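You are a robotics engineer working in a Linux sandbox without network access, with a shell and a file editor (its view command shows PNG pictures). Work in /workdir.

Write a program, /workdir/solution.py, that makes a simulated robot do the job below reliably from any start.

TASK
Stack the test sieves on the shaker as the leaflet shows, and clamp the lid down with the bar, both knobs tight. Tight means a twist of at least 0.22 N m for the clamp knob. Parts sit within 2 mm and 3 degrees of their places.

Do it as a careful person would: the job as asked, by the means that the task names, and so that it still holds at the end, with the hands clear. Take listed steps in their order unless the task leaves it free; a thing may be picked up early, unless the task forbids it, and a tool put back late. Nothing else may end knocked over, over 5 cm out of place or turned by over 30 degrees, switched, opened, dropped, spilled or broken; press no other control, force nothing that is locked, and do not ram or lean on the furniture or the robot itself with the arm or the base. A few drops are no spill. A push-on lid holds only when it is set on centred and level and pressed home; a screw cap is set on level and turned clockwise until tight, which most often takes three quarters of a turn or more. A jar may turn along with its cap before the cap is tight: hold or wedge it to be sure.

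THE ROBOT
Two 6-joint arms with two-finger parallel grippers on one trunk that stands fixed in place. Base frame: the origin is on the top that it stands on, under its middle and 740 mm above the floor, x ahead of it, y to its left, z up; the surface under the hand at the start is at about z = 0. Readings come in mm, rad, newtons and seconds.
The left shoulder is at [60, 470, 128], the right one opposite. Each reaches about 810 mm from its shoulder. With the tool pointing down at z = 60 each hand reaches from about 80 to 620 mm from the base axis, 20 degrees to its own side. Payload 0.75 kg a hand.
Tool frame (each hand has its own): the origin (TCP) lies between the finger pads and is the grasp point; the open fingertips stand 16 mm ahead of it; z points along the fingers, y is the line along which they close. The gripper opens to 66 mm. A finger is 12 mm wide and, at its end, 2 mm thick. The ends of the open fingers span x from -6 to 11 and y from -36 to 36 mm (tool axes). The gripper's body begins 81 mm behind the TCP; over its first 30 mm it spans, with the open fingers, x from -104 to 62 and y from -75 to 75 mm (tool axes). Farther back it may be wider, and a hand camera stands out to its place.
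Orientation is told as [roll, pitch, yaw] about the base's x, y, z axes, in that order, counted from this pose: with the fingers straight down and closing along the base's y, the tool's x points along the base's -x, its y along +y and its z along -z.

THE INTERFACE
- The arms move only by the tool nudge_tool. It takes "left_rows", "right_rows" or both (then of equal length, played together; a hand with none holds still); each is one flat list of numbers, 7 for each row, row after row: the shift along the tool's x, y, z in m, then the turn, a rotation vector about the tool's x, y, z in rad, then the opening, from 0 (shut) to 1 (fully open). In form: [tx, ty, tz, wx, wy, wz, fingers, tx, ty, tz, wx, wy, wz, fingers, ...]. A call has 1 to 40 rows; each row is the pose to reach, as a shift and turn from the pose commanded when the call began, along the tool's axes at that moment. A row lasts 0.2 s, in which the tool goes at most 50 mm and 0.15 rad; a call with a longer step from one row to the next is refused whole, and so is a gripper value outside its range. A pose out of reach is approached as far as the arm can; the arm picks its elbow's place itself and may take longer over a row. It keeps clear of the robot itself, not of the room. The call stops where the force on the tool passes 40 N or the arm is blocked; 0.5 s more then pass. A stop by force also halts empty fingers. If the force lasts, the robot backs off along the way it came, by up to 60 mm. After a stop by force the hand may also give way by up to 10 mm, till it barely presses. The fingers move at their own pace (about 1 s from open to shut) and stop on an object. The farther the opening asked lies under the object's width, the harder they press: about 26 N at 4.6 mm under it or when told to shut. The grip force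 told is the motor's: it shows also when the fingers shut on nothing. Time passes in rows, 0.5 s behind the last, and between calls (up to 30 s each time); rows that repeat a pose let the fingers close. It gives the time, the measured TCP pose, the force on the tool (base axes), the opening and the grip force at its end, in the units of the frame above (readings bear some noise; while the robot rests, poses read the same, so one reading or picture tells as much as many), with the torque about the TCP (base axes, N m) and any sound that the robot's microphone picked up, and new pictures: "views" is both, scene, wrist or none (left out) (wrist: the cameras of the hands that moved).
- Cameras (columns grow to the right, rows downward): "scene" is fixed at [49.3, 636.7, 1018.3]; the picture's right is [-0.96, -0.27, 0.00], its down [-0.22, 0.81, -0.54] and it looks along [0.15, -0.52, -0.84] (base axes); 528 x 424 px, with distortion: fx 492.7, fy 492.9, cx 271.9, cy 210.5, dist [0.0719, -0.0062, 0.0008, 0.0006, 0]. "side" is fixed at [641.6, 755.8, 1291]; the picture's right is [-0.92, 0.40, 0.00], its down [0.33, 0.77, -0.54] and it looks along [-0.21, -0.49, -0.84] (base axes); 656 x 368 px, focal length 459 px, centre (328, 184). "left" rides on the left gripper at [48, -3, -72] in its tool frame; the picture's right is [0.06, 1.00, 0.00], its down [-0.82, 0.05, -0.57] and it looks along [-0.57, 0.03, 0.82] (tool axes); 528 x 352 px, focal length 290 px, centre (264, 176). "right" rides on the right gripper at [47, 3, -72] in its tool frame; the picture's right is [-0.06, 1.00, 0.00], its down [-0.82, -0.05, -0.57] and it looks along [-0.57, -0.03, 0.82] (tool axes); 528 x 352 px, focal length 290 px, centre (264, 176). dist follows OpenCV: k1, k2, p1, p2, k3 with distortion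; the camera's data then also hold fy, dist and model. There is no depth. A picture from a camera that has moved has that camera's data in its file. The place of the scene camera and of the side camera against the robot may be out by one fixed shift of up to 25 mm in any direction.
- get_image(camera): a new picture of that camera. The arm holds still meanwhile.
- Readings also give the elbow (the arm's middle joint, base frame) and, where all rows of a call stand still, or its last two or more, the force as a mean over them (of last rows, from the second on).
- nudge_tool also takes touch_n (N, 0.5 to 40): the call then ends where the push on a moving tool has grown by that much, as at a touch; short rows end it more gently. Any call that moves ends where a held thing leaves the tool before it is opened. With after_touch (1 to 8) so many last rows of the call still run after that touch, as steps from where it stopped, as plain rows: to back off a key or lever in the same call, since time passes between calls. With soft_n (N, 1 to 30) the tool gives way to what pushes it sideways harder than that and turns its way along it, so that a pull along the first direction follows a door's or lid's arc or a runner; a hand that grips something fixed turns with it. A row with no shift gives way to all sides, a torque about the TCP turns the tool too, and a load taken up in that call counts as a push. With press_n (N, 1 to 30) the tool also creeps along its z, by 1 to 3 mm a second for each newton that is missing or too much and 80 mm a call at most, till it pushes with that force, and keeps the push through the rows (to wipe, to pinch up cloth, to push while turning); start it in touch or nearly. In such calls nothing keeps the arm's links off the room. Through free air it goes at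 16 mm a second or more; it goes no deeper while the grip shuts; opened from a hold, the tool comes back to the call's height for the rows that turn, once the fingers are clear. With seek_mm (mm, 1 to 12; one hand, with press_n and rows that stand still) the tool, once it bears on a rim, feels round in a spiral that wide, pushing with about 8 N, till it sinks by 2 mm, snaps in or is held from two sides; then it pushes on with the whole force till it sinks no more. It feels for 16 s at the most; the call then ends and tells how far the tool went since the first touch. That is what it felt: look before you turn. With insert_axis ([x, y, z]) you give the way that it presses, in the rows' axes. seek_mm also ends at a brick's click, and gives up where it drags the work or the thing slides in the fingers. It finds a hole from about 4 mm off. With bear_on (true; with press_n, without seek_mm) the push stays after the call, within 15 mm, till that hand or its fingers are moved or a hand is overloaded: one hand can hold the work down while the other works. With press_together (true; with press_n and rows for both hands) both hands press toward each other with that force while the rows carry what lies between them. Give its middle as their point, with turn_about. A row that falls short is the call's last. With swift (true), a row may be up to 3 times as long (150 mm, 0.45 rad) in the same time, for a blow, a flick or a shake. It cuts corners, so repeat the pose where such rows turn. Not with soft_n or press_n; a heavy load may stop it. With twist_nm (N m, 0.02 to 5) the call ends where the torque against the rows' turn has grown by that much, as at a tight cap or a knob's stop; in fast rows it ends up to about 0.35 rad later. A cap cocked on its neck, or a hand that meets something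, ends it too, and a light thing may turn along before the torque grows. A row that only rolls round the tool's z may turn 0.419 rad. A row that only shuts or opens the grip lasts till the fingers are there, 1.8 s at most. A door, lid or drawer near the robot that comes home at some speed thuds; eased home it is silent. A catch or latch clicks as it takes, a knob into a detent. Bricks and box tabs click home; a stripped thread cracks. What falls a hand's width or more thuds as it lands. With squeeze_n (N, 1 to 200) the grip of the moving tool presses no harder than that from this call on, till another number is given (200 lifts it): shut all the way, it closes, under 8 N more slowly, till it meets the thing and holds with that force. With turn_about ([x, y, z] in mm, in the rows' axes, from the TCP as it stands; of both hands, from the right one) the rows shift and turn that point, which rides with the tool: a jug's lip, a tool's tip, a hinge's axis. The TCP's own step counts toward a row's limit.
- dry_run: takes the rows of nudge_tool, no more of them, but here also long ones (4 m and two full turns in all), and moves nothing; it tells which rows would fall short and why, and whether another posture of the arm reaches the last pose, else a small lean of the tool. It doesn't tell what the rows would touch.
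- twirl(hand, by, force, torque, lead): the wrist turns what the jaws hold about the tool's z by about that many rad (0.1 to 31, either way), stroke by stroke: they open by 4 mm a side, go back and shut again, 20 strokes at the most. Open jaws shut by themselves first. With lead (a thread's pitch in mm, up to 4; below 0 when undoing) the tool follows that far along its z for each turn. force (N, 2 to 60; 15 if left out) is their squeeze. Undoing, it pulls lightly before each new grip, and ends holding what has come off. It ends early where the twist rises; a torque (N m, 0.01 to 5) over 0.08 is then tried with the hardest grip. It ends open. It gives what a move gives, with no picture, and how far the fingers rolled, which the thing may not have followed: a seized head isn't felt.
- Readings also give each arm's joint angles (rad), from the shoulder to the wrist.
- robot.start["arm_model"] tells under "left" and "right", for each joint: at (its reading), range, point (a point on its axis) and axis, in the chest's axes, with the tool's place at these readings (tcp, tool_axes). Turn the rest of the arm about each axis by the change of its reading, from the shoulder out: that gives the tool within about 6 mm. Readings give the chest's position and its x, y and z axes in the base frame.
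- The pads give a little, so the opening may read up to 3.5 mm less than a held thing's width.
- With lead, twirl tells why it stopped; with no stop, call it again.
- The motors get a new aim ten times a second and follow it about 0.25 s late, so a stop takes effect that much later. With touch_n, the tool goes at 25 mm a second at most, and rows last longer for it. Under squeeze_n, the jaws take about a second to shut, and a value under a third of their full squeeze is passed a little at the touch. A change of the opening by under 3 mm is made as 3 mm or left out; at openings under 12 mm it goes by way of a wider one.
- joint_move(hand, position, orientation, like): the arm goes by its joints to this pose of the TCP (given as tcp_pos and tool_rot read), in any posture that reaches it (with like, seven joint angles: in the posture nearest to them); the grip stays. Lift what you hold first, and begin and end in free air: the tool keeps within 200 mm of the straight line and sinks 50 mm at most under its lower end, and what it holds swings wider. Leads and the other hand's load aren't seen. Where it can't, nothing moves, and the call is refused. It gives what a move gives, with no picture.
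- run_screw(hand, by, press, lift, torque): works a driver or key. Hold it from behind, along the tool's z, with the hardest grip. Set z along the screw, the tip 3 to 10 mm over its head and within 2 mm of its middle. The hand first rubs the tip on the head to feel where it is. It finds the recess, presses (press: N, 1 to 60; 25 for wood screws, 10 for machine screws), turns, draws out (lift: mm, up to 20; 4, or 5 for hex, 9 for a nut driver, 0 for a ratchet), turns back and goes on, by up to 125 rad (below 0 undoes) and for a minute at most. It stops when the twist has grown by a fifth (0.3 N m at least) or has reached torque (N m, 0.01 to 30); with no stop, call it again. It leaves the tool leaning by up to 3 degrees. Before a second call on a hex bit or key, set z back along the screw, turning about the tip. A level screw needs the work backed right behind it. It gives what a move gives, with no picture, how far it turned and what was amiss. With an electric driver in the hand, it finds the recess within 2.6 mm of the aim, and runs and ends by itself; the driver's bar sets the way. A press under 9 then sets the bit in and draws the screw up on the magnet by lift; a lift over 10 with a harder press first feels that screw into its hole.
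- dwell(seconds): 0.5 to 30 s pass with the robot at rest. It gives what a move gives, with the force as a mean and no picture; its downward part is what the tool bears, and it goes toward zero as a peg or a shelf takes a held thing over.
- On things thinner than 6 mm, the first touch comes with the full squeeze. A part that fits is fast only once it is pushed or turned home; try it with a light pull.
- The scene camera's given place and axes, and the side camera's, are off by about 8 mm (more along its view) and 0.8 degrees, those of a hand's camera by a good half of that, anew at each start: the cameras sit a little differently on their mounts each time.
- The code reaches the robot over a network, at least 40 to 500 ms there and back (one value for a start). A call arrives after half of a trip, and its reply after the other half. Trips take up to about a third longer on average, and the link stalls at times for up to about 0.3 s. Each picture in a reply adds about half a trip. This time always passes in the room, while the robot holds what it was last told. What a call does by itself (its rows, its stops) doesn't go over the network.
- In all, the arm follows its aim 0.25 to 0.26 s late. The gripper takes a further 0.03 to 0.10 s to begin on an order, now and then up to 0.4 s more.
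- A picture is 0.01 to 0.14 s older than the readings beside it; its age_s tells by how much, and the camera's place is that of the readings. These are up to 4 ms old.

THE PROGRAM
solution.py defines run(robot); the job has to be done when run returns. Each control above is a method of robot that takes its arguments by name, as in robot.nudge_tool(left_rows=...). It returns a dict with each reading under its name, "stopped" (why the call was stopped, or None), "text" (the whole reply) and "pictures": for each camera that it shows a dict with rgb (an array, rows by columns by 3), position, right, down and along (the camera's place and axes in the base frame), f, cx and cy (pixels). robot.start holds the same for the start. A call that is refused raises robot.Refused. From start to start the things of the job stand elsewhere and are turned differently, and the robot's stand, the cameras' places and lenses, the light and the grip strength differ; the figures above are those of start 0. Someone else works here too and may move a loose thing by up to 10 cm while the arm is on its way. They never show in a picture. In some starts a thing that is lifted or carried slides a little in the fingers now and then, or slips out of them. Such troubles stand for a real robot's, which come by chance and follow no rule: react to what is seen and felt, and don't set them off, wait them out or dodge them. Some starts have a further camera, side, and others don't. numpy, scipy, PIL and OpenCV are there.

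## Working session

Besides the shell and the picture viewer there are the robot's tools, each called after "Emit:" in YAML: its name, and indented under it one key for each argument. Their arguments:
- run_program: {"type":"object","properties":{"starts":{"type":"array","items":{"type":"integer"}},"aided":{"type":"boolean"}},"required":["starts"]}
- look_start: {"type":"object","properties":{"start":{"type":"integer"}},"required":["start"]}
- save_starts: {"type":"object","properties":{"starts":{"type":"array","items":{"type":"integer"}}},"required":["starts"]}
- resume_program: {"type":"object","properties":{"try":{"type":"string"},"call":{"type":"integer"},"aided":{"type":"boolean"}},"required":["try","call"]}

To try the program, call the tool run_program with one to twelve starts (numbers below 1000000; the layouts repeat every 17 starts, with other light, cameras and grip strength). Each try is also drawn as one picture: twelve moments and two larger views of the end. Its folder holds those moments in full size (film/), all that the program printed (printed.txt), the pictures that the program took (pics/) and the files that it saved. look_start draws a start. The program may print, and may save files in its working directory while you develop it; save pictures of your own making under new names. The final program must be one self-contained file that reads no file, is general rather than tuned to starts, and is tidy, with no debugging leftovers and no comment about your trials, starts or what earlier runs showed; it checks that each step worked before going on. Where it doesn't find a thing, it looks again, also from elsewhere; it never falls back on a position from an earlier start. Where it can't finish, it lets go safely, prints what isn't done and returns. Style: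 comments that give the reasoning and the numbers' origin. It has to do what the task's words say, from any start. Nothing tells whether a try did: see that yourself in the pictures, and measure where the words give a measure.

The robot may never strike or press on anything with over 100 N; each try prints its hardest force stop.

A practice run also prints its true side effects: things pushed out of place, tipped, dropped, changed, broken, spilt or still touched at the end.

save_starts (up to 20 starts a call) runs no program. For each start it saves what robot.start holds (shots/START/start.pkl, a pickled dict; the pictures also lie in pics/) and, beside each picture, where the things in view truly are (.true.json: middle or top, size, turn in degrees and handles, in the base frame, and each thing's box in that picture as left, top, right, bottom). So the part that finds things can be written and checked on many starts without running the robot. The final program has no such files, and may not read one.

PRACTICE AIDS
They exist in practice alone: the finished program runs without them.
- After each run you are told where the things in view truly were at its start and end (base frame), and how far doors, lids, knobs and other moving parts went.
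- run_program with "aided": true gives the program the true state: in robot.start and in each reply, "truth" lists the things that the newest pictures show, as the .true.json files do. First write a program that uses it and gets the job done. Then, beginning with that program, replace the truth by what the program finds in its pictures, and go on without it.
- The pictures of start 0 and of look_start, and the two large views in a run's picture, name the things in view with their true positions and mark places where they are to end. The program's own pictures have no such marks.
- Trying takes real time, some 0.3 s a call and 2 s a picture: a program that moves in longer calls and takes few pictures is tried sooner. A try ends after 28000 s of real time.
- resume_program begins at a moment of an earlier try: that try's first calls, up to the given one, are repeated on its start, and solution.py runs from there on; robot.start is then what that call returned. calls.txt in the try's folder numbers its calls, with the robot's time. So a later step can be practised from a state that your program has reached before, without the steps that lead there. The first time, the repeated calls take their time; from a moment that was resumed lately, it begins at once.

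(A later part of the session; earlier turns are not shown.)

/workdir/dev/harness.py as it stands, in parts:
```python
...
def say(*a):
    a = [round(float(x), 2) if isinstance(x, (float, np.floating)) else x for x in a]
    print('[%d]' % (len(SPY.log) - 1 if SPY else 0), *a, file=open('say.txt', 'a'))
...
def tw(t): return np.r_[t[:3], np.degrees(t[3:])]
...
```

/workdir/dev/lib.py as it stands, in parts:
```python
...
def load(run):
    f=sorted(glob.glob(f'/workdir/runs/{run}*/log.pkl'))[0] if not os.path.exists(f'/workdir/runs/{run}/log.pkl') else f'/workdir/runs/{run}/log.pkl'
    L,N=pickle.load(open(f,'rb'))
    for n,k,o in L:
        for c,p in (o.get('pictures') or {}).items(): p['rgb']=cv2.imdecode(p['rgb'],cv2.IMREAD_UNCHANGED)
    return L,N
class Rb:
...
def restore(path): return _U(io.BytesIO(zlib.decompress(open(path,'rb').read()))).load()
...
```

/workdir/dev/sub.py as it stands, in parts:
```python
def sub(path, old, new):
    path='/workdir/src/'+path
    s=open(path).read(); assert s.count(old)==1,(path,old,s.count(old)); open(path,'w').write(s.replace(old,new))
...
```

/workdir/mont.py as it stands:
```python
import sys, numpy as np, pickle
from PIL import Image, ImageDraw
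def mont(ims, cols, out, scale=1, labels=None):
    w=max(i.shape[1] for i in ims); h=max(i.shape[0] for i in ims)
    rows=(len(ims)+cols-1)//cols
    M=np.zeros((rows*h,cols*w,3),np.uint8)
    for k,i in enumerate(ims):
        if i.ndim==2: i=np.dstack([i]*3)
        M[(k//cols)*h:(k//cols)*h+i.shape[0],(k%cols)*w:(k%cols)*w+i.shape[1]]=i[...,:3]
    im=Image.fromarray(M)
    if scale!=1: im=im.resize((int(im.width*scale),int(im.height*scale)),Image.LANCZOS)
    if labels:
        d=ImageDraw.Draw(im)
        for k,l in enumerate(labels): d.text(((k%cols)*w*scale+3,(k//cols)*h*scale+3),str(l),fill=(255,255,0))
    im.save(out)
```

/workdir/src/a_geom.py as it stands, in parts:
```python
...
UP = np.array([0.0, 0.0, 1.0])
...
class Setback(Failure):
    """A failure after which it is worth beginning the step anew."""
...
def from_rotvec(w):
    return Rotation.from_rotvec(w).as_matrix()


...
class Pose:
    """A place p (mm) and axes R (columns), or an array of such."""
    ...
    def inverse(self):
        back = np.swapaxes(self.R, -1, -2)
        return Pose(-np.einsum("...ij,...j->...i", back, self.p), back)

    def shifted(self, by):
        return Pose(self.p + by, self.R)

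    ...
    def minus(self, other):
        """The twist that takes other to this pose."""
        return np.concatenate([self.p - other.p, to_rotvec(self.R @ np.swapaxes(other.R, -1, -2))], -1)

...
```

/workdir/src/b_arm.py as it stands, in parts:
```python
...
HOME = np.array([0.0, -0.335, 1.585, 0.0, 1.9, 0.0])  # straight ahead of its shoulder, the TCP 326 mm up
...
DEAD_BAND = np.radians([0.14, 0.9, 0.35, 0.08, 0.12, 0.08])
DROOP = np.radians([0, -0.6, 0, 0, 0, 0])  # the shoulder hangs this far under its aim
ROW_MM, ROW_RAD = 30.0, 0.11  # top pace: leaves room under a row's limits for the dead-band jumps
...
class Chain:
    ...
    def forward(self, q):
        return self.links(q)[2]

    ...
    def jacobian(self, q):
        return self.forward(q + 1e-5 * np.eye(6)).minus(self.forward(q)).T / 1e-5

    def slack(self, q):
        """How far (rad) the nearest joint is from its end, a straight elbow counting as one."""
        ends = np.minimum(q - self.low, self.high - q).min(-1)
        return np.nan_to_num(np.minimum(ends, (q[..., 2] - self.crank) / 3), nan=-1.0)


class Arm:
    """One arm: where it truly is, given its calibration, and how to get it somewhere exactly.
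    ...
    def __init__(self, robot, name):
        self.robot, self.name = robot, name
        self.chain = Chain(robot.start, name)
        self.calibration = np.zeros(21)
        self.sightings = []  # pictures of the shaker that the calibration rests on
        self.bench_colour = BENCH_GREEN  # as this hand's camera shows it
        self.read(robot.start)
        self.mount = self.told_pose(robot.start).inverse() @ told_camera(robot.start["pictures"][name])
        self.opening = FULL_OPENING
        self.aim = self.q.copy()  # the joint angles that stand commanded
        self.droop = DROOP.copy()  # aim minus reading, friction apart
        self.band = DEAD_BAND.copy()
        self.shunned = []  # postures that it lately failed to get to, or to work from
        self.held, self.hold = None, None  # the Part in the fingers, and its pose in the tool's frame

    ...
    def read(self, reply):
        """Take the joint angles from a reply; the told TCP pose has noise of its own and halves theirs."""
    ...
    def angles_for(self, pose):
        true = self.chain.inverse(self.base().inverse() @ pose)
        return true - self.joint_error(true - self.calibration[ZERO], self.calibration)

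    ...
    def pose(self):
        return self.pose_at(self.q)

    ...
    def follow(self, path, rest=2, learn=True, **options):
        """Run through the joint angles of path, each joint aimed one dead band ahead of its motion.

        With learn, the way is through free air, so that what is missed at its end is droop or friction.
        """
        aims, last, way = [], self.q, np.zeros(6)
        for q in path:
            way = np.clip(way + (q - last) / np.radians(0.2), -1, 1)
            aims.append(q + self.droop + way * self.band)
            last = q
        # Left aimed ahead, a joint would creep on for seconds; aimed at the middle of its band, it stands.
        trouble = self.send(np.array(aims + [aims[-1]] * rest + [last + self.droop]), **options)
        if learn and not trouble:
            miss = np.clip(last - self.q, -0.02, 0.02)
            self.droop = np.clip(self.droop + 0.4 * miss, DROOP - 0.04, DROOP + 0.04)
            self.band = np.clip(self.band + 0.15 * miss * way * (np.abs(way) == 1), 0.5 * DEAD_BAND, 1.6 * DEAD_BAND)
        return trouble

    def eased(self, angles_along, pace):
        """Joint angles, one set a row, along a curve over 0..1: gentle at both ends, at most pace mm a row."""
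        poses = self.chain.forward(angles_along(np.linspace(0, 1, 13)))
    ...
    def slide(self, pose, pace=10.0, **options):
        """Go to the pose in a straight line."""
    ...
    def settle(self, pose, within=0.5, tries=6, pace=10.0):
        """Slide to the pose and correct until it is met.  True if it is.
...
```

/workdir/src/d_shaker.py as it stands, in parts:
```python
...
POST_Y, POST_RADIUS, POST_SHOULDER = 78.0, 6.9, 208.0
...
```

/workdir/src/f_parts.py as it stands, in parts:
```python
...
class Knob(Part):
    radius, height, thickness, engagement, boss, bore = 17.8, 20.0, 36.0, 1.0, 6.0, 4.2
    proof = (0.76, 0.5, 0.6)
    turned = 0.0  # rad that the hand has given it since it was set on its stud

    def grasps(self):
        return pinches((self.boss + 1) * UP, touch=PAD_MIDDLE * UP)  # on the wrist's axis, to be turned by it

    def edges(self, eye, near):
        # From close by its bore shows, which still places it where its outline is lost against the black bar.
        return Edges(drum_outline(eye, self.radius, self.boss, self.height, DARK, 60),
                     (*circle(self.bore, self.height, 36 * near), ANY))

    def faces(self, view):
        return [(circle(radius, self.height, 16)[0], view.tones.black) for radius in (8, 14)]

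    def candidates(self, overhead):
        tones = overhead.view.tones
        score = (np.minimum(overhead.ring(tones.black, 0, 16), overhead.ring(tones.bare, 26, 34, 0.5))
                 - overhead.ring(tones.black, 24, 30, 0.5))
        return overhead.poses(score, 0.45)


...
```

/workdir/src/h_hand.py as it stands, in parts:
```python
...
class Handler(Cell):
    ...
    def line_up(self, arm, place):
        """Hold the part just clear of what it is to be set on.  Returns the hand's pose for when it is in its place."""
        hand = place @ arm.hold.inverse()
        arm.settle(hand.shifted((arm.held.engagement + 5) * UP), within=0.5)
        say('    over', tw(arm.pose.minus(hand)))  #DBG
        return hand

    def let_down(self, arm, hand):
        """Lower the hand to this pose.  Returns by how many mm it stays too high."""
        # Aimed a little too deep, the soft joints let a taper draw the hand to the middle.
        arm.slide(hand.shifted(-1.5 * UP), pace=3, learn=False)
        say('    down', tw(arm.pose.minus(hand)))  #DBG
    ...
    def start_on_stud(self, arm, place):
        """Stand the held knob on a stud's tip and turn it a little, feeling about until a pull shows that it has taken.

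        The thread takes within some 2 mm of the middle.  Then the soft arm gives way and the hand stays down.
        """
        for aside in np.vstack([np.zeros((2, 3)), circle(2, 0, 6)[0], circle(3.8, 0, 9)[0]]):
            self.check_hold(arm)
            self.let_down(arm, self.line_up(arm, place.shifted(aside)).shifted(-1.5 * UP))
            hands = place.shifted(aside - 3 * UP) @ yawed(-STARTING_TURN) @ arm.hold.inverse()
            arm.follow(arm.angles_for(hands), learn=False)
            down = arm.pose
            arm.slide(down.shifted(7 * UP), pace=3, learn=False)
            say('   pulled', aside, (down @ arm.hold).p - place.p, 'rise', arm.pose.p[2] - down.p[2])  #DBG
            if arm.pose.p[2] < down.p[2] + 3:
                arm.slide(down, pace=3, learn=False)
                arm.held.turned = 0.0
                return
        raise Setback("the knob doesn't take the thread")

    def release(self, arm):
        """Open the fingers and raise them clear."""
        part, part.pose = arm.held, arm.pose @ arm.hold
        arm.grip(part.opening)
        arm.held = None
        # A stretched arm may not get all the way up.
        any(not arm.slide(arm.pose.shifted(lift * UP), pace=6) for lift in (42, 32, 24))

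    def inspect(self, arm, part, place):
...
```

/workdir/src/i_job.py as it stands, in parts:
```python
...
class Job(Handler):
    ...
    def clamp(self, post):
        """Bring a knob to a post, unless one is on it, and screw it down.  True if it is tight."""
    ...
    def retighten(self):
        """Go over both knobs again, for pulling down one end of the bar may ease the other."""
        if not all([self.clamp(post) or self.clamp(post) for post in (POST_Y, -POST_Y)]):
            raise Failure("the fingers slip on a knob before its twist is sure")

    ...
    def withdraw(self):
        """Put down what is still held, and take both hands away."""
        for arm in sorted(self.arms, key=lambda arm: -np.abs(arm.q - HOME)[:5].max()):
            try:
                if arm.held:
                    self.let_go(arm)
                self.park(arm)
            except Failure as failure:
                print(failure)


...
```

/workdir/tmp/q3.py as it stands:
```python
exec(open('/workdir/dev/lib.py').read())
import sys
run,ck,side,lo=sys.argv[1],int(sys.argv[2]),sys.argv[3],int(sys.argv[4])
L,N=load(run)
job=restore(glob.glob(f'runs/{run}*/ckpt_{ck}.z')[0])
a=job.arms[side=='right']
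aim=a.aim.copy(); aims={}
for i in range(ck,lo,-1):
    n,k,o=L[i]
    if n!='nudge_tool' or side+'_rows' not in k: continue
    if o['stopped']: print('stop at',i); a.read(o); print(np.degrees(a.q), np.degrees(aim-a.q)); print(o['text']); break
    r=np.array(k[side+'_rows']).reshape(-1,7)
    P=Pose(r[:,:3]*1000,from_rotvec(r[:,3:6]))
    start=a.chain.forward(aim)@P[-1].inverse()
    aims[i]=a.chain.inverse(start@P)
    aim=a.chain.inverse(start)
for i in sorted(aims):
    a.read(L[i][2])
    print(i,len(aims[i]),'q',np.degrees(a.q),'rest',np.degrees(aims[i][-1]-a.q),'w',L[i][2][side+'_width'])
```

Emit:
resume_program:
  try: "032_start48"
  call: 437
  aided: true

```text
start 48: the program ran to its end; ended at 1285 s after 46 calls; force stops 0; side effects: sv knob1 is still touched; picture: runs/033_start48/film.png
truly, at the start (base frame, mm): sieve pan middle [379.0, -224.0, 14.0], turned -93.0 degrees; test sieve middle [188.0, 160.0, 14.0], turned 155.0 degrees; test sieve middle [144.0, -145.0, 14.0], turned -122.0 degrees; test sieve middle [422.0, 275.0, 14.0], turned -171.0 degrees; test sieve middle [265.0, -160.0, 14.0], turned -98.0 degrees; test sieve middle [263.0, 447.0, 14.0], turned 162.0 degrees; test sieve middle [291.0, 281.0, 14.0], turned -77.0 degrees; sieve lid middle [223.0, -417.0, 13.0], turned 57.0 degrees; clamp bar middle [511.0, -353.0, 6.0], turned 161.0 degrees; clamp knob middle [510.0, 324.0, 10.0], turned -67.0 degrees; clamp knob middle [97.0, 187.0, 10.0], turned 6.0 degrees; bar rest middle [463.0, -230.0, 7.0], turned -90.0 degrees; leaflet middle [617.0, -36.0, 133.0], turned -92.0 degrees
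truly, at the end (base frame, mm): sieve pan middle [328.0, 19.0, 56.0], turned 47.0 degrees; test sieve middle [328.0, 19.0, 76.0], turned -24.0 degrees; test sieve middle [328.0, 18.0, 96.0], turned 67.0 degrees; test sieve middle [328.0, 19.0, 116.0], turned -62.0 degrees; test sieve middle [328.0, 20.0, 136.0], turned -18.0 degrees; test sieve middle [328.0, 20.0, 156.0], turned -127.0 degrees; test sieve middle [328.0, 20.0, 176.0], turned 80.0 degrees; sieve lid middle [328.0, 20.0, 195.0], turned -103.0 degrees; clamp bar middle [327.0, 20.0, 214.0], turned 90.0 degrees; clamp knob middle [328.0, 98.0, 230.0], turned -48.0 degrees; clamp knob middle [328.0, -58.0, 238.0], turned 86.0 degrees; leaflet middle [617.0, -36.0, 133.0], turned -92.0 degrees; bar rest middle [463.0, -230.0, 7.0], turned -90.0 degrees
<run_path>.Failure: end
```

```bash
cd /workdir; cut -c1-420 runs/033_start48/say.txt | grep -v "share.*iv" | head -50
```

```text
[0] PLAN knob 15.11 15.11 left tilt -30 to [  0. -78. 228.]
[1]    route 18 [[-1, 79, 273], [-53, 113, 318], [-226, 168, 90]]
[5]   pick knob [ 0.23  0.56  0.22  0.01 -0.04 -0.  ] [-230.11  167.01    0.09]
[8]    at [ 0.07 -1.31  0.57 -0.18 -0.22  0.06]
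[9]   pick knob [-1.13 -0.03  0.07  0.01  0.06  0.  ] [-231.24  166.98    0.16]
[12]    at [ 0.13 -0.3   0.39 -0.18  0.03 -0.25]
[13]    width 33.8 32.9
[15]   hold  [70. 71.] w 33.8 [-0.53  0.08  0.43 -0.03 -0.13  0.08] share 0.96
[15]   bring 10.11 [ 1.17  0.53  0.82 -0.21  1.3   0.25]
[15]    route 18 [[-227, 166, 71], [-172, -32, 110], [-37, -53, 286], [-3, -74, 266]]
[19]   hold  [68. 68.] w 33.8 [ 0.18 -0.03  0.07  0.01 -0.14 -0.01] share 0.93
[25]     over [-0.53 -0.55  5.28  0.02  0.19  0.05]
[25] lined at [ -0.61 -78.54 233.27] q [ 66.99  31.01  44.41 -11.65  76.3   14.01]
[26]   hold SLID [42. 63.] w 33.8 [ 0.16 -0.   -0.03  0.05 -4.94 -0.19] share 0.82
[26]      truth [{'name': 'clamp knob', 'centre': [328.0, 98.0, 230.0], 'size': [36.0, 36.0, 20.0], 'yaw': -48.0, 'tilt': 0, 'foot_top_z': [220.0, 240.0]}, {'name': 'clamp knob', 'centre': [327.0, -57.0, 243.0], 'size': [36.0, 36.0, 20.0], 'yaw': 115.0, 'tilt': 4, 'foot_top_z': [231.0, 255.0]}]
[27]     down [ 0.15 -0.01  2.6  -0.56 -0.27 -0.13]
[27] down at [  0.26 -78.27 229.15] q [ 66.92  29.77  47.59 -11.79  73.62  14.11]
[28]   hold SLID [39. 62.] w 33.8 [ 0.25 -0.04 -0.29  0.06 -5.16 -0.24] share 0.82
[28]      truth [{'name': 'clamp knob', 'centre': [328.0, 98.0, 230.0], 'size': [36.0, 36.0, 20.0], 'yaw': -48.0, 'tilt': 0, 'foot_top_z': [220.0, 240.0]}, {'name': 'clamp knob', 'centre': [328.0, -57.0, 239.0], 'size': [36.0, 36.0, 20.0], 'yaw': 115.0, 'tilt': 5, 'foot_top_z': [227.0, 251.0]}]
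[29] turned at [  1.41 -75.96 230.95] q [ 60.48  30.09  46.72   6.69  74.89 -22.37]
[30]   hold SLID [40. 64.] w 33.8 [ 0.11 -0.    0.07 -0.02 -5.18  0.08] share 0.84
[30]      truth [{'name': 'clamp knob', 'centre': [328.0, 98.0, 230.0], 'size': [36.0, 36.0, 20.0], 'yaw': -48.0, 'tilt': 0, 'foot_top_z': [220.0, 240.0]}, {'name': 'clamp knob', 'centre': [329.0, -55.0, 241.0], 'size': [36.0, 36.0, 20.0], 'yaw': 85.0, 'tilt': 6, 'foot_top_z': [229.0, 253.0]}]
[31] pulled at [  2.53 -74.94 242.15] q [ 60.33  30.15  44.61   6.61  76.31 -21.98]
[32]   hold SLID [48. 70.] w 33.8 [-0.09  0.01  0.35 -0.02 -5.16  0.07] share 0.94
[32]      truth [{'name': 'clamp knob', 'centre': [328.0, 98.0, 230.0], 'size': [36.0, 36.0, 20.0], 'yaw': -48.0, 'tilt': 0, 'foot_top_z': [220.0, 240.0]}, {'name': 'clamp knob', 'centre': [330.0, -54.0, 252.0], 'size': [36.0, 36.0, 20.0], 'yaw': 86.0, 'tilt': 6, 'foot_top_z': [239.0, 264.0]}]
[32]    pulled [0. 0. 0.] [1.41 2.04 2.95] rise 11.15
[33]   hold SLID [49. 70.] w 33.8 [-0.1   0.02  0.38 -0.01 -5.17  0.05] share 0.95
[39]     over [ 0.55 -0.32  7.03 -0.21 -0.11 -0.05]
[39] lined at [  0.6  -78.42 235.05] q [ 66.41  38.89  28.39 -10.04  88.96  12.21]
[40]   hold  [63. 63.] w 33.8 [ 0.16 -0.01 -0.15  0.   -0.03 -0.01] share 0.84
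[40]      truth [{'name': 'clamp knob', 'centre': [328.0, 98.0, 230.0], 'size': [36.0, 36.0, 20.0], 'yaw': -48.0, 'tilt': 0, 'foot_top_z': [220.0, 240.0]}, {'name': 'clamp knob', 'centre': [327.0, -57.0, 245.0], 'size': [36.0, 36.0, 20.0], 'yaw': 115.0, 'tilt': 0, 'foot_top_z': [235.0, 255.0]}]
[41]     down [ 0.7  -1.28  1.38 -0.68 -0.43 -0.01]
[41] down at [  0.89 -79.59 227.95] q [ 66.48  36.82  33.82 -10.19  85.08  12.72]
[42]   hold  [60. 60.] w 33.8 [-0.07 -0.06 -0.06  0.03  0.29 -0.06] share 0.79
[42]      truth [{'name': 'clamp knob', 'centre': [328.0, 98.0, 230.0], 'size': [36.0, 36.0, 20.0], 'yaw': -48.0, 'tilt': 0, 'foot_top_z': [220.0, 240.0]}, {'name': 'clamp knob', 'centre': [328.0, -58.0, 238.0], 'size': [36.0, 36.0, 20.0], 'yaw': 115.0, 'tilt': 0, 'foot_top_z': [228.0, 248.0]}]
[43] turned at [  0.24 -79.86 227.95] q [ 61.41  37.36  32.86   4.45  85.87 -19.86]
[44]   hold  [61. 61.] w 33.8 [-0.08 -0.05 -0.02 -0.    0.41  0.03] share 0.81
[44]      truth [{'name': 'clamp knob', 'centre': [328.0, 98.0, 230.0], 'size': [36.0, 36.0, 20.0], 'yaw': -48.0, 'tilt': 0, 'foot_top_z': [220.0, 240.0]}, {'name': 'clamp knob', 'centre': [328.0, -58.0, 238.0], 'size': [36.0, 36.0, 20.0], 'yaw': 85.0, 'tilt': 0, 'foot_top_z': [228.0, 248.0]}]
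[45] pulled at [  0.34 -79.61 228.12] q [ 61.48  39.09  29.4    4.2   88.39 -19.38]
[46]   hold  [62. 62.] w 33.8 [ 0.08 -0.06 -0.17 -0.02 -0.06  0.07] share 0.8
[46]      truth [{'name': 'clamp knob', 'centre': [328.0, 98.0, 230.0], 'size': [36.0, 36.0, 20.0], 'yaw': -48.0, 'tilt': 0, 'foot_top_z': [220.0, 240.0]}, {'name': 'clamp knob', 'centre': [328.0, -58.0, 238.0], 'size': [36.0, 36.0, 20.0], 'yaw': 86.0, 'tilt': 0, 'foot_top_z': [228.0, 248.0]}]
[46]    pulled [0. 0. 0.] [ 0.24 -1.86 -0.05] rise 0.24
[46] Traceback (most recent call last):
  File "solution.py", line 2097, in run
    _run(spy)
    ~~~~^^^^^
  File "solution.py", line 2060, in run
    job.clamp(-POST_Y)
    ~~~~~~~~~^^^^^^^^^
  File "solution.py", line 1987, in clamp
```

```bash
cd /workdir; cp -r src tmp/src_032; cat > tmp/ed.py <<'E'
exec(open('/workdir/dev/sub.py').read())
sub('b_arm.py','DROOP = np.radians([0, -0.6, 0, 0, 0, 0])  # the shoulder hangs this far under its aim',
 'DROOP = np.radians([0, -1.1, -0.33, 0, 0, 0])  # aim minus reading: shoulder and elbow sag under the arm\'s weight\n'
 'UNLADEN = np.array([1, 0, 0, 1, 0, 1])  # the waist and the two rolls bear no weight')
sub('b_arm.py','self.aim = self.q.copy()  # the joint angles that stand commanded','self.aim = self.q + 0.7 * DROOP  # the joint angles that stand commanded; folded up, the arm sags less')
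sub('b_arm.py','''        aims, last, way = [], self.q, np.zeros(6)
''','''        if np.isnan(path).any():
            return "out of reach"
        aims, last, way = [], self.q, np.zeros(6)
''')
sub('b_arm.py','''0.5 * DEAD_BAND, 1.6 * DEAD_BAND)
''','''0.5 * DEAD_BAND, 1.6 * DEAD_BAND)
            # What passes for droop in an unladen joint is an error in the aim, which is unsure by 2 degrees after a stop.
            error = 0.35 * UNLADEN * self.droop
            self.aim, self.droop = self.aim - error, self.droop - error
''')
sub('f_parts.py','''    radius, height, thickness, engagement, boss, bore = 17.8, 20.0, 36.0, 1.0, 6.0, 4.2
''','''    radius, height, thickness, boss, bore = 17.8, 20.0, 36.0, 6.0, 4.2
    engagement = 4.0  # it drops 1 mm only, but is kept higher: a brush against the stud cocks it in the fingers
''')
sub('h_hand.py','''        arm.settle(hand.shifted((arm.held.engagement + 5) * UP), within=0.5)
        say('    over', tw(arm.pose.minus(hand)))  #DBG
        return hand
''','''        arm.settle(hand.shifted((arm.held.engagement + 5) * UP), within=0.5)
        miss = arm.pose.minus(hand)
        say('    over', tw(miss))  #DBG
        if max(np.hypot(*miss[:2]), np.degrees(np.linalg.norm(miss[3:]))) > 3.5:  # mm or degrees
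            arm.shunned.append(arm.q)
            raise Setback("the %s can't be lined up as it is held" % arm.held.name)
        return hand
''')
sub('h_hand.py','''            arm.follow(arm.angles_for(hands), learn=False)
            down = arm.pose
''','''            if arm.follow(arm.angles_for(hands), learn=False) == "out of reach":
                break
            down = arm.pose
''')
sub('h_hand.py','''        # A stretched arm may not get all the way up.
        any(not arm.slide(arm.pose.shifted(lift * UP), pace=6) for lift in (42, 32, 24))
''','''        # A stretched arm goes up only so far that its elbow stays bent.
        above = arm.pose.shifted(np.outer((42, 32, 24), UP))
        arm.slide(above[np.minimum(arm.chain.slack(arm.angles_for(above)), 0.07).argmax()], pace=6)
''')
sub('i_job.py','''        for arm in sorted(self.arms, key=lambda arm: -np.abs(arm.q - HOME)[:5].max()):
''','''        # Twice over, for an arm that was held up often gets away at the next try.
        for arm in 2 * sorted(self.arms, key=lambda arm: -np.abs(arm.q - HOME)[:5].max()):
''')
E
python tmp/ed.py; cat > dev/e12.py <<'E'
def run(robot):
    job = restore('/workdir/runs/032_start48/ckpt_359.z'); JOB.append(job)
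    for a in job.arms: a.read(robot.start)
    job.clamp(POST_Y)
    say('droop', [np.degrees(a.droop) for a in job.arms])
    job.clamp(-POST_Y)
    say('droop', [np.degrees(a.droop) for a in job.arms])
    job.retighten(); job.withdraw()
E
./build.py dev/e12.py
```

```text
dev/e12.py 2116 lines
```

Emit:
resume_program:
  try: "032_start48"
  call: 359

```text
start 48: the program ran to its end; ended at 1694 s after 248 calls; force stops 0; side effects: none; picture: runs/034_start48/film.png
truly, at the start (base frame, mm): sieve pan middle [379.0, -224.0, 14.0], turned -93.0 degrees; test sieve middle [188.0, 160.0, 14.0], turned 155.0 degrees; test sieve middle [144.0, -145.0, 14.0], turned -122.0 degrees; test sieve middle [422.0, 275.0, 14.0], turned -171.0 degrees; test sieve middle [265.0, -160.0, 14.0], turned -98.0 degrees; test sieve middle [263.0, 447.0, 14.0], turned 162.0 degrees; test sieve middle [291.0, 281.0, 14.0], turned -77.0 degrees; sieve lid middle [223.0, -417.0, 13.0], turned 57.0 degrees; clamp bar middle [511.0, -353.0, 6.0], turned 161.0 degrees; clamp knob middle [510.0, 324.0, 10.0], turned -67.0 degrees; clamp knob middle [97.0, 187.0, 10.0], turned 6.0 degrees; bar rest middle [463.0, -230.0, 7.0], turned -90.0 degrees; leaflet middle [617.0, -36.0, 133.0], turned -92.0 degrees
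truly, at the end (base frame, mm): sieve pan middle [328.0, 19.0, 56.0], turned 47.0 degrees; test sieve middle [328.0, 19.0, 76.0], turned -24.0 degrees; test sieve middle [328.0, 18.0, 96.0], turned 67.0 degrees; test sieve middle [328.0, 19.0, 116.0], turned -62.0 degrees; test sieve middle [328.0, 20.0, 136.0], turned -18.0 degrees; test sieve middle [328.0, 20.0, 156.0], turned -127.0 degrees; test sieve middle [328.0, 20.0, 176.0], turned 80.0 degrees; sieve lid middle [328.0, 20.0, 195.0], turned -103.0 degrees; clamp bar middle [327.0, 20.0, 214.0], turned 90.0 degrees; clamp knob middle [328.0, 98.0, 230.0], turned -51.0 degrees; clamp knob middle [328.0, -58.0, 230.0], turned 90.0 degrees; bar rest middle [463.0, -230.0, 7.0], turned -90.0 degrees; sealed pellet jar middle [658.0, -540.0, 63.0], turned -85.0 degrees
```

```bash
cd /workdir; cut -c1-220 runs/034_start48/say.txt | grep -v "share.*iv" | grep -v stroke | head -70; grep -o "rotation\|knob[^;]*went[^;]*" runs/034_start48/printed.txt | head
```

```text
[0] STROKE left 43 tilt 0.0 [ 0.97  0.38  1.   -0.06  1.77  2.58] [ 0.97  0.38  1.   -0.06  1.77 -2.67]
[58]    !! nudge_tool stopped in row 9 (left hand): the torque grew by the amount asked; the commanded pose is now the measured one []
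[77]    twists [0.   0.18 0.22 0.26 0.35 0.32 0.41 0.44]
[79] droop [array([-0.02, -0.64, -0.12, -0.03, -0.1 , -0.25]), array([ 0.42, -0.56,  0.08, -0.16, -0.13,  0.41])]
[79] PLAN knob 15.11 15.11 left tilt -30 to [  0. -78. 228.]
[80]    route 18 [[-1, 79, 278], [-125, 88, 258], [-226, 168, 90]]
[83]   pick knob [-0.31  0.51  0.35  0.   -0.04 -0.  ] [-230.66  166.96    0.22]
[86]    at [ 0.9  -0.69  0.25 -0.15 -0.23  0.05]
[87]   pick knob [-0.47 -0.32 -0.02  0.02  0.04  0.  ] [-231.13  166.64    0.2 ]
[88]    at [-0.61  0.61  1.3  -0.05 -0.08  0.27]
[89]    width 33.8 33.0
[91]   hold  [70. 71.] w 33.8 [-0.39  0.06  0.39  0.02 -0.17 -0.08] share 0.94
[91]   bring 9.97 [ 1.17  0.54  0.8  -0.21  1.31  0.25]
[91]    route 18 [[-228, 170, 71], [-213, 3, 83], [-17, -27, 294], [-3, -75, 270]]
[95]   hold  [69. 69.] w 33.8 [ 0.14  0.02  0.08  0.03 -0.09 -0.11] share 0.92
[101]     over [-0.47  0.37 10.77 -0.08 -0.08  0.15]
[102]     down [ 0.33 -0.5   2.34 -0.65 -0.48 -0.09]
[104]    pulled [0. 0. 0.] [-0.5   0.54  0.89] rise 11.19
[105]   hold SLID [55. 71.] w 33.8 [-1.9   0.03  1.21 -0.13 -3.85  0.57] share 0.95
[107]     over [-0.13  0.01  8.41  0.06 -0.26  0.12]
[108]     down [ 1.18 -1.36  1.2  -0.7  -0.49  0.  ]
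[110]    pulled [0. 0. 0.] [ 0.46 -2.16 -0.11] rise 0.2
[113] checkpoint knob on 113
[113] STROKE right 44 tilt 0.0 [ 0.96  0.52  0.77  0.08  1.87 -2.69] [0.96 0.52 0.77 0.08 1.87 2.68]
[115]    route 18 [[-31, -496, 331], [-2, -102, 283], [0, -78, 268]]
[170]    !! nudge_tool stopped in row 22 (right hand): the torque grew by the amount asked; the commanded pose is now the measured one []
[194]    twists [0.   0.17 0.19 0.24 0.26 0.28 0.31 0.32 0.45 0.48]
[196] droop [array([ 0.3 , -0.57,  0.63, -0.29, -0.45,  0.3 ]), array([-0.01, -0.56, -0.4 ,  0.01,  0.25,  0.16])]
[196] STROKE left 43 tilt 0.0 [ 0.97  0.38  1.   -0.06  1.77  2.58] [ 0.97  0.38  1.   -0.06  1.77 -2.67]
[198]    route 18 [[-31, 449, 325], [0, 85, 276], [0, 78, 268]]
[207]    !! nudge_tool stopped in row 3 (left hand): the torque grew by the amount asked; the commanded pose is now the measured one []
[223]    twists [0.   0.27 0.27 0.19 0.31 0.37 0.48]
[225] STROKE right 44 tilt 0.0 [ 0.96  0.52  0.77  0.08  1.87 -2.69] [0.96 0.52 0.77 0.08 1.87 2.68]
[227]    route 18 [[-29, -497, 330], [8, -105, 283], [0, -78, 268]]
[237]    !! nudge_tool stopped in row 3 (right hand): the torque grew by the amount asked; the commanded pose is now the measured one []
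[245]    twists [0.   0.51 0.52]
[248] cpu 4.38 time 1693.8
```

```bash
cd /workdir; python tmp/q3.py 034_start48 113 left 88; cat > tmp/q8.py <<'E'
exec(open('/workdir/dev/lib.py').read())
L,N=load('034_start48'); job=restore('runs/034_start48/ckpt_113.z'); a=job.arms[0]
for i in range(92,113):
    n,k,o=L[i]
    if 'left_tcp_pos' in o:
        a.read(o); print(i,len(k['left_rows'])//7,a.pose.p,'F',o['left_force'],'T',o['left_ft_torque'],'w',o['left_width'])
E
python tmp/q8.py; grep -h "PLAN knob\|pulled" runs/02[5-8]_*/say.txt runs/032_*/say.txt | cut -c1-100 | paste - - | cut -c1-200 | head -50
```

```text
89 3 q [  62.7     4.57  133.78   34.36   53.21 -126.09] rest [-0.08  0.32 -0.07 -0.11  0.31  0.03] w 33.8
90 10 q [  62.7    -2.4   131.07   30.7    60.99 -119.19] rest [ 0.02  0.29 -0.25 -0.15  0.36  0.19] w 33.8
92 11 q [ 74.03  19.56  95.39  21.52  62.8  -81.39] rest [-0.03  0.15 -0.05  0.48 -0.   -0.2 ] w 33.8
93 21 q [64.41 23.9  48.32 -6.19 83.71 -1.97] rest [-0.12 -0.38  0.27 -0.07 -0.11 -0.17] w 33.8
94 8 q [ 67.02  32.89  38.92 -11.94  80.39  13.6 ] rest [-0.06 -0.7   1.17  0.01 -0.81  0.22] w 33.8
96 6 q [ 67.02  32.33  42.82 -12.09  77.41  14.32] rest [-0.05 -1.01  0.1   0.12  0.11 -0.21] w 33.8
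97 6 q [ 67.04  32.32  42.38 -11.99  77.87  13.94] rest [-0.06 -1.26  0.38  0.08 -0.21  0.06] w 33.8
98 6 q [ 66.97  32.    42.27 -11.58  77.93  13.83] rest [ 0.01 -1.22  0.49 -0.33 -0.31  0.22] w 33.8
99 6 q [ 66.95  31.62  42.28 -11.77  77.98  14.13] rest [ 0.05 -0.98  0.53 -0.29 -0.42  0.01] w 33.8
100 6 q [ 67.08  31.64  41.89 -12.33  78.31  14.12] rest [-0.04 -0.99  0.98  0.19 -0.84 -0.  ] w 33.8
101 6 q [ 67.11  31.53  42.29 -12.11  77.91  14.25] rest [-0.09 -0.88  0.78  0.11 -0.66 -0.16] w 33.8
102 10 q [ 67.07  30.18  46.79 -12.24  74.07  14.52] rest [-0.08 -0.54  0.51  0.18  0.03 -0.04] w 33.8
103 10 q [ 60.79  30.63  45.91   6.46  75.42 -21.78] rest [ 0.03 -0.51  0.58 -0.22 -0.49 -0.13] w 33.8
104 8 q [ 60.76  30.7   43.7    6.34  77.09 -21.42] rest [-0.02 -0.41  0.49  0.08 -0.45 -0.08] w 33.8
106 10 q [ 66.43  36.36  32.02 -10.29  86.7   13.21] rest [ 0.19 -0.75  1.08 -0.22 -0.82  0.18] w 33.8
107 6 q [ 66.79  36.32  32.97 -10.88  86.07  13.62] rest [-0.08 -0.63  0.27  0.27 -0.29 -0.13] w 33.8
108 9 q [ 66.66  34.5   38.22 -10.74  81.87  13.95] rest [-0.   -0.6   0.59  0.22  0.18 -0.06] w 33.8
109 10 q [ 61.21  35.08  37.16   4.93  82.79 -20.08] rest [-0.01 -0.54  0.5  -0.1   0.25  0.02] w 33.8
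110 8 q [ 61.21  36.78  33.78   4.92  85.45 -20.28] rest [-0.   -1.4   0.67  0.05 -0.94  0.51] w 33.8
111 6 q [ 61.21  34.97  37.38   4.96  82.64 -19.89] rest [-0.   -0.67  0.41  0.04 -0.37 -0.22] w 33.8
112 3 q [ 61.23  34.98  37.29   4.91  82.67 -19.88] rest [-0.02 -0.68  0.5   0.09 -0.4  -0.23] w 55.9
113 10 q [ 61.21  41.38  19.78   4.98  93.34 -18.47] rest [ 0.02 -1.42  2.56 -0.07 -1.49  0.03] w 55.9
92 11 [-211.23    5.35   82.17] F [-0.3, 0.9, -0.5] T [0.08, -0.04, -0.06] w 33.8
93 21 [-17.69 -28.36 290.34] F [6.5, -13.4, 9.0] T [0.3, 0.29, -0.01] w 33.8
94 8 [ -2.73 -74.51 269.39] F [-7.0, 18.4, -11.6] T [-0.3, -0.22, -0.07] w 33.8
96 6 [ -1.74 -76.18 254.25] F [10.2, -24.3, 12.1] T [0.46, 0.4, 0.05] w 33.8
97 6 [ -2.41 -75.68 256.52] F [1.5, -3.9, -1.5] T [-0.03, -0.1, 0.05] w 33.8
98 6 [ -3.37 -75.36 260.2 ] F [-4.4, 9.8, -9.6] T [-0.32, -0.19, 0.0] w 33.8
99 6 [ -3.   -73.97 264.08] F [3.9, -7.7, 3.0] T [0.17, 0.15, -0.05] w 33.8
100 6 [ -2.61 -73.38 266.2 ] F [-6.4, 15.6, -12.2] T [-0.36, -0.11, -0.09] w 33.8
101 6 [ -3.5  -74.23 265.21] F [7.5, -18.1, 10.3] T [0.35, 0.22, 0.02] w 33.8
102 10 [ -2.69 -75.1  255.29] F [3.5, -8.4, 5.5] T [-0.1, 0.02, -0.09] w 33.8
103 10 [ -1.4  -72.79 255.3 ] F [4.7, -7.2, 5.7] T [0.41, 0.18, -0.02] w 33.8
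104 8 [ -1.63 -71.5  266.49] F [3.1, -4.3, 3.7] T [0.33, 0.25, -0.1] w 33.8
106 10 [ -3.06 -71.97 267.7 ] F [-3.8, 9.0, -6.9] T [-0.15, 0.02, -0.05] w 33.8
107 6 [ -4.2  -73.36 263.27] F [-6.5, 15.7, -11.0] T [-0.35, -0.14, -0.09] w 33.8
108 9 [ -2.89 -74.73 254.57] F [7.9, -18.3, 8.8] T [0.47, -0.03, 0.15] w 33.8
109 10 [ -0.88 -73.72 254.65] F [-12.2, 18.5, -18.7] T [-0.6, -0.41, 0.16] w 33.8
110 8 [ -0.86 -73.89 254.85] F [-9.3, 14.1, -13.8] T [-0.05, -0.48, 0.02] w 33.8
111 6 [ -1.   -73.7  254.64] F [3.8, -6.0, 2.0] T [-0.07, 0.07, -0.02] w 33.8
112 3 [ -0.95 -73.75 255.05] F [-3.7, 5.6, -6.3] T [-0.21, -0.12, 0.0] w 55.9
[32]  pulled [-0.9  2.1  7.6] F [ 1. -3.  0.] w 34.0 [([327.0, 99.0, 246.0], 0, -57.0)]	[48]  pulled [-0.1   0.76  0.79] F [ -6.   9. -15.] w 33.8 [([328.0, 98.0, 238.0], 0, -73.0)]
[68]  pulled [-0.21  0.92  0.23] F [ 5. -7.  1.] w 33.8 [([328.0, 98.0, 238.0], 0, -90.0)]	[91]  pulled [-2.47 -0.91 10.46] F [ 3. -4.  2.] w 33.8 [([326.0, 96.0, 248.0], 1, -125.0)]
[108]  pulled [-4.84  2.35  9.65] F [-2.  3. -4.] w 33.8 [([323.0, 99.0, 248.0], 1, -125.0)]	[127]  pulled [0.56 0.86 8.04] F [ -7.   9. -10.] w 34.0 [([328.0, 98.0, 246.0], 4, -125.0)]
[412] PLAN knob 24.18 24.18 left tilt 0 to [  0.  78. 228.]	[435]    pulled [0. 0. 0.] [ 0.64 -0.4   0.19] rise 0.28
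[518] PLAN knob 15.12 15.12 left tilt -30 to [  0. -78. 228.]	[544]    pulled [0. 0. 0.] [ 0.76  0.16 -0.46] rise 0.17
[408] PLAN knob 18.18 18.18 left tilt 30 to [  0.  78. 228.]	[430]    pulled [0. 0. 0.] [ 0.32 -0.03  0.47] rise 0.19
[525] PLAN knob 22.13 22.13 left tilt 10 to [  0. -78. 228.]	[551]    pulled [0. 0. 0.] [0.35 0.17 1.24] rise 0.35
[431] PLAN knob 9.72 9.72 left tilt 30 to [  0.  78. 228.]	[451]    pulled [0. 0. 0.] [-0.72  0.16 -0.45] rise 0.01
[552] PLAN knob 22.14 22.14 left tilt 10 to [  0. -78. 228.]	[578]    pulled [0. 0. 0.] [-0.44 -0.53  0.47] rise 0.01
[345] PLAN knob 24.22 24.22 left tilt 0 to [  0.  78. 228.]	[364]    pulled [0. 0. 0.] [ 0.42 -0.29  0.22] rise 0.18
[448] PLAN knob 22.12 22.12 left tilt 10 to [  0. -78. 228.]	[470]    pulled [0. 0. 0.] [ 0.51 -0.45  1.12] rise -0.08
[328] PLAN knob 24.19 24.19 left tilt 0 to [  0.  78. 228.]	[350]    pulled [0. 0. 0.] [-0.56 -0.04 -0.63] rise 0.45
[453] PLAN knob 17.56 17.56 right tilt 30 to [  0. -78. 228.]	[478]    pulled [0. 0. 0.] [0.12 0.21 0.39] rise 0.17
[294] PLAN knob 22.14 22.14 left tilt 10 to [  0.  78. 228.]	[316]    pulled [0. 0. 0.] [ 1.26 -0.21  0.22] rise 0.13
[412] PLAN knob 0.0 19.32 left tilt 10 to [-125.   50.    0.]	[437] PLAN knob 19.7 19.7 right tilt -10 to [  0. -78. 228.]
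[465]    pulled [0. 0. 0.] [0.7  0.29 0.16] rise 0.21	[313] PLAN knob 18.15 18.15 left tilt 30 to [  0.  78. 228.]
[336]    pulled [0. 0. 0.] [0.13 0.24 0.2 ] rise 0.08	[496] PLAN knob 19.5 19.5 right tilt 20 to [  0. -78. 228.]
[523]    pulled [0. 0. 0.] [ 0.07  0.15 -0.2 ] rise 0.32	[322] PLAN knob 20.18 20.18 left tilt 20 to [  0.  78. 228.]
[347]    pulled [0. 0. 0.] [-0.02 -0.34  0.12] rise 0.14	[435] PLAN knob 15.13 15.13 left tilt -30 to [  0. -78. 228.]
[458]    pulled [0. 0. 0.] [-0.25 -0.65 -0.99] rise 0.09	[317] PLAN knob 24.13 24.13 left tilt 0 to [  0.  78. 228.]
[343]    pulled [0. 0. 0.] [ 0.54 -0.06  0.53] rise 0.45	[450] PLAN knob 24.16 24.16 right tilt 0 to [  0. -78. 228.]
[473]    pulled [0. 0. 0.] [-0.34 -0.26  0.08] rise 0.18	[440] PLAN knob 24.25 24.25 left tilt 0 to [  0.  78. 228.]
[460]    pulled [0. 0. 0.] [ 0.42 -0.13  0.07] rise 0.42	[551] PLAN knob 20.18 20.18 left tilt 20 to [  0. -78. 228.]
[572]    pulled [0. 0. 0.] [ 0.11  0.1  -0.17] rise 0.3	[328] PLAN knob 24.17 24.17 left tilt 0 to [  0.  78. 228.]
[350]    pulled [0. 0. 0.] [ 0.23 -0.48  0.98] rise 0.19	[449] PLAN knob 15.11 15.11 left tilt -30 to [  0. -78. 228.]
[475]    pulled [0. 0. 0.] [ 0.04 -0.72  1.68] rise 0.05	[343] PLAN knob 22.12 22.12 left tilt 10 to [  0.  78. 228.]
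[365]    pulled [0. 0. 0.] [ 0.86 -0.24  0.7 ] rise 0.15	[495] PLAN knob 0.0 21.11 left tilt -10 to [-125.   25.    0.]
[522] PLAN knob 21.1 21.1 right tilt -10 to [  0. -78. 228.]	[548]    pulled [0. 0. 0.] [0.49 0.54 0.83] rise 7.81
[557]    pulled [0. 0. 0.] [0.37 0.61 0.05] rise 0.22	[381] PLAN knob 24.2 24.2 left tilt 0 to [  0.  78. 228.]
[402]    pulled [0. 0. 0.] [ 0.31 -0.18 -0.12] rise 0.21	[496] PLAN knob 18.15 18.15 left tilt 30 to [  0. -78. 228.]
[522]    pulled [0. 0. 0.] [ 0.61 -0.21  0.09] rise 0.36	[445] PLAN knob 10.3 10.3 left tilt 30 to [  0.  78. 228.]
[466]    pulled [0. 0. 0.] [-1.38  0.16 -1.13] rise 0.49	[552] PLAN knob 22.14 22.14 left tilt 10 to [  0. -78. 228.]
[576]    pulled [0. 0. 0.] [-0.28 -0.7  -1.23] rise 0.17	[315] PLAN knob 24.19 24.19 left tilt 0 to [  0.  78. 228.]
[338]    pulled [0. 0. 0.] [0.29 0.29 0.27] rise 0.36	[429] PLAN knob 15.14 15.14 left tilt -30 to [  0. -78. 228.]
[456]    pulled [0. 0. 0.] [-0.05 -1.05 -0.3 ] rise 0.26	[361] PLAN knob 20.1 20.1 left tilt 20 to [  0.  78. 228.]
[383]    pulled [0. 0. 0.] [ 0.23 -0.35  0.65] rise 0.5	[469] PLAN knob 22.12 22.12 left tilt 10 to [  0. -78. 228.]
[493]    pulled [0. 0. 0.] [-0.06 -0.34  1.3 ] rise 0.28	[334] PLAN knob 24.17 24.17 left tilt 0 to [  0.  78. 228.]
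[356]    pulled [0. 0. 0.] [0.48 0.2  0.54] rise 0.12	[437] PLAN knob 15.11 15.11 left tilt -30 to [  0. -78. 228.]
[464]    pulled [0. 0. 0.] [0.06 0.71 1.69] rise 8.43	[474]    pulled [0. 0. 0.] [-0.37  0.4   2.4 ] rise 14.48
[306] PLAN knob 22.12 22.12 left tilt 10 to [  0.  78. 228.]	[331]    pulled [0. 0. 0.] [-0.02 -0.29  0.24] rise -0.07
[437] PLAN knob 0.0 21.11 left tilt -10 to [-125.   25.    0.]	[458] PLAN knob 21.1 21.1 right tilt -10 to [  0. -78. 228.]
[484]    pulled [0. 0. 0.] [-0.    0.51 -0.15] rise -0.03	[377] PLAN knob 24.23 24.23 left tilt 0 to [  0.  78. 228.]
[398]    pulled [0. 0. 0.] [0.34 0.3  0.22] rise 0.22	[492] PLAN knob 22.12 22.12 left tilt 10 to [  0. -78. 228.]
[517]    pulled [0. 0. 0.] [ 0.42 -0.31  1.17] rise 0.09	[385] PLAN knob 18.17 18.17 left tilt 30 to [  0.  78. 228.]
[406]    pulled [0. 0. 0.] [-0.08 -0.19  0.26] rise 0.44	[500] PLAN knob 22.13 22.13 left tilt 10 to [  0. -78. 228.]
[526]    pulled [0. 0. 0.] [ 0.79 -1.04  1.42] rise 0.14	
```

```bash
cd /workdir; cat > tmp/q9.py <<'E'
exec(open('/workdir/dev/lib.py').read())
def series(run,side):
    L,N=pickle.load(open(glob.glob(f'runs/{run}*/log.pkl')[0],'rb'))
    a=Arm(Rb(L[0][2]),side); aim=a.q+0.7*DROOP; out=[]; q=a.q.copy()
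    for i,(n,k,o) in enumerate(L):
        if n!='nudge_tool' or side+'_rows' not in k: continue
        r=np.array(k[side+'_rows']).reshape(-1,7)
        A=a.chain.inverse(a.chain.forward(aim)@Pose(r[:,:3]*1000,from_rotvec(r[:,3:6]))); aim=A[-1]
        a.read(o)
        if o['stopped'] or any('out of reach' in x for x in o) or np.isnan(aim).any(): break
        if len(r)>4 and len(r)<40: out.append((i,A[-2].copy(),np.sign(A[-2]-A[-1])*(np.abs(A[-2]-A[-1])>0.45*DEAD_BAND),a.q.copy(),a.q-q,a.width))
        q=a.q.copy()
    return a,out
def H(a,q):
    p=a.chain.forward(q).p-a.chain.shoulder; lever=np.eye(6); lever[:3,3:]=np.cross(p,np.eye(3))
    return np.linalg.solve(a.chain.jacobian(q),lever)
W=1/np.radians([0.1,0.2,0.15,0.1,0.1,0.1])
for run in ['032_start46','032_start47','032_start48','032_start49','032_start50','032_start54','028_start41','028_start44']:
  for side in ('left','right'):
    a,S=series(run,side); A=[];b=[];J=[]
    for i,push,way,q,dq,w in S:
        pitch=np.cumsum(q[[1,2,4]])+[a.chain.crank,0,0]; oh=np.cumsum((np.sin(pitch)*[.3,.3,.12])[::-1])[::-1]
        h=H(a,q)
        for j in range(6):
            if way[j]*dq[j]<np.radians(0.4) or q[2]<0.6: continue
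            x=np.zeros(12)
            if j==1: x[:4]=1,oh[0]-.4,way[j],way[j]*(oh[0]-.4)
            elif j==2: x[4:8]=1,oh[1]-.2,way[j],way[j]*(oh[1]-.2)
            else: x[8+[0,0,0,1,2,3][j]]=way[j]
            A.append(np.r_[h[j],x]*W[j]); b.append((push-q)[j]*W[j]); J.append(j)
    A=np.array(A);b=np.array(b);J=np.array(J)
    x=least_squares(lambda x:A@x-b,np.zeros(18),loss='soft_l1').x; res=(b-A@x)/W[J]
    print(run[-2:],side[0],'sh',np.degrees(x[6:10]),'el',np.degrees(x[10:14]),'light',np.degrees(x[14:]),'res',np.array([np.degrees(1.48*np.median(np.abs(res[J==j]))) for j in range(6)]))
E
python tmp/q9.py
```

```text
46 l sh [-1.08 -3.52  0.93  1.9 ] el [-0.39 -0.65  0.49 -1.  ] light [0.14 0.09 0.18 0.13] res [0.1  0.17 0.2  0.13 0.19 0.18]
46 r sh [-1.19 -3.22  0.97  1.68] el [-0.19 -1.12  0.37 -0.95] light [0.1  0.11 0.16 0.1 ] res [0.08 0.18 0.23 0.17 0.22 0.14]
47 l sh [-1.08 -3.33  0.99  2.04] el [-0.29 -0.97  0.37  0.44] light [0.12 0.11 0.19 0.14] res [0.1  0.13 0.16 0.17 0.13 0.13]
47 r sh [-0.98 -3.06  0.94  1.3 ] el [-0.44 -0.55  0.47 -0.82] light [0.12 0.11 0.16 0.11] res [0.09 0.13 0.18 0.17 0.09 0.07]
48 l sh [-1.06 -3.08  0.88  1.33] el [-0.35 -0.33  0.38 -0.17] light [0.18 0.12 0.14 0.17] res [0.11 0.18 0.2  0.13 0.17 0.15]
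48 r sh [-1.11 -3.47  0.89  1.77] el [-0.26 -1.02  0.41 -1.64] light [0.17 0.12 0.1  0.14] res [0.08 0.16 0.22 0.13 0.19 0.15]
49 l sh [-1.14 -3.49  1.    1.68] el [-0.15 -1.56  0.31  0.74] light [0.15 0.11 0.17 0.12] res [0.07 0.23 0.23 0.13 0.19 0.14]
49 r sh [-1.13 -3.63  1.05  2.17] el [-0.36 -0.28  0.44 -0.71] light [0.1  0.12 0.17 0.2 ] res [0.1  0.19 0.21 0.14 0.18 0.17]
50 l sh [-1.13 -3.69  0.94  2.08] el [-0.29 -0.43  0.38 -0.12] light [0.14 0.11 0.16 0.15] res [0.14 0.23 0.23 0.14 0.21 0.18]
50 r sh [-0.97 -2.47  0.98  2.53] el [-0.53  1.18  0.67 -2.59] light [0.11 0.17 0.16 0.12] res [0.16 0.21 0.23 0.13 0.16 0.2 ]
54 l sh [-1.09 -3.71  0.97  2.15] el [-0.34 -0.4   0.41 -0.55] light [0.12 0.1  0.14 0.16] res [0.08 0.18 0.19 0.15 0.15 0.16]
54 r sh [-1.17 -3.22  1.03  2.49] el [-0.28 -0.6   0.44 -0.49] light [0.18 0.13 0.19 0.14] res [0.09 0.18 0.15 0.17 0.12 0.1 ]
41 l sh [-1.15 -3.59  1.04  1.5 ] el [-0.27 -0.63  0.38 -0.34] light [0.13 0.12 0.19 0.15] res [0.1  0.19 0.19 0.15 0.18 0.17]
41 r sh [-1.08 -3.13  0.91  1.46] el [-0.3  -0.41  0.51 -2.  ] light [0.16 0.15 0.15 0.1 ] res [0.08 0.19 0.24 0.2  0.21 0.16]
44 l sh [-1.08 -3.28  0.94  1.84] el [-0.34 -0.63  0.45 -0.37] light [0.13 0.08 0.18 0.09] res [0.14 0.18 0.26 0.12 0.2  0.18]
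44 r sh [-1.13 -2.8   0.88  1.03] el [-0.27 -0.06  0.3   0.3 ] light [0.16 0.17 0.17 0.12] res [0.12 0.21 0.21 0.19 0.17 0.15]
```

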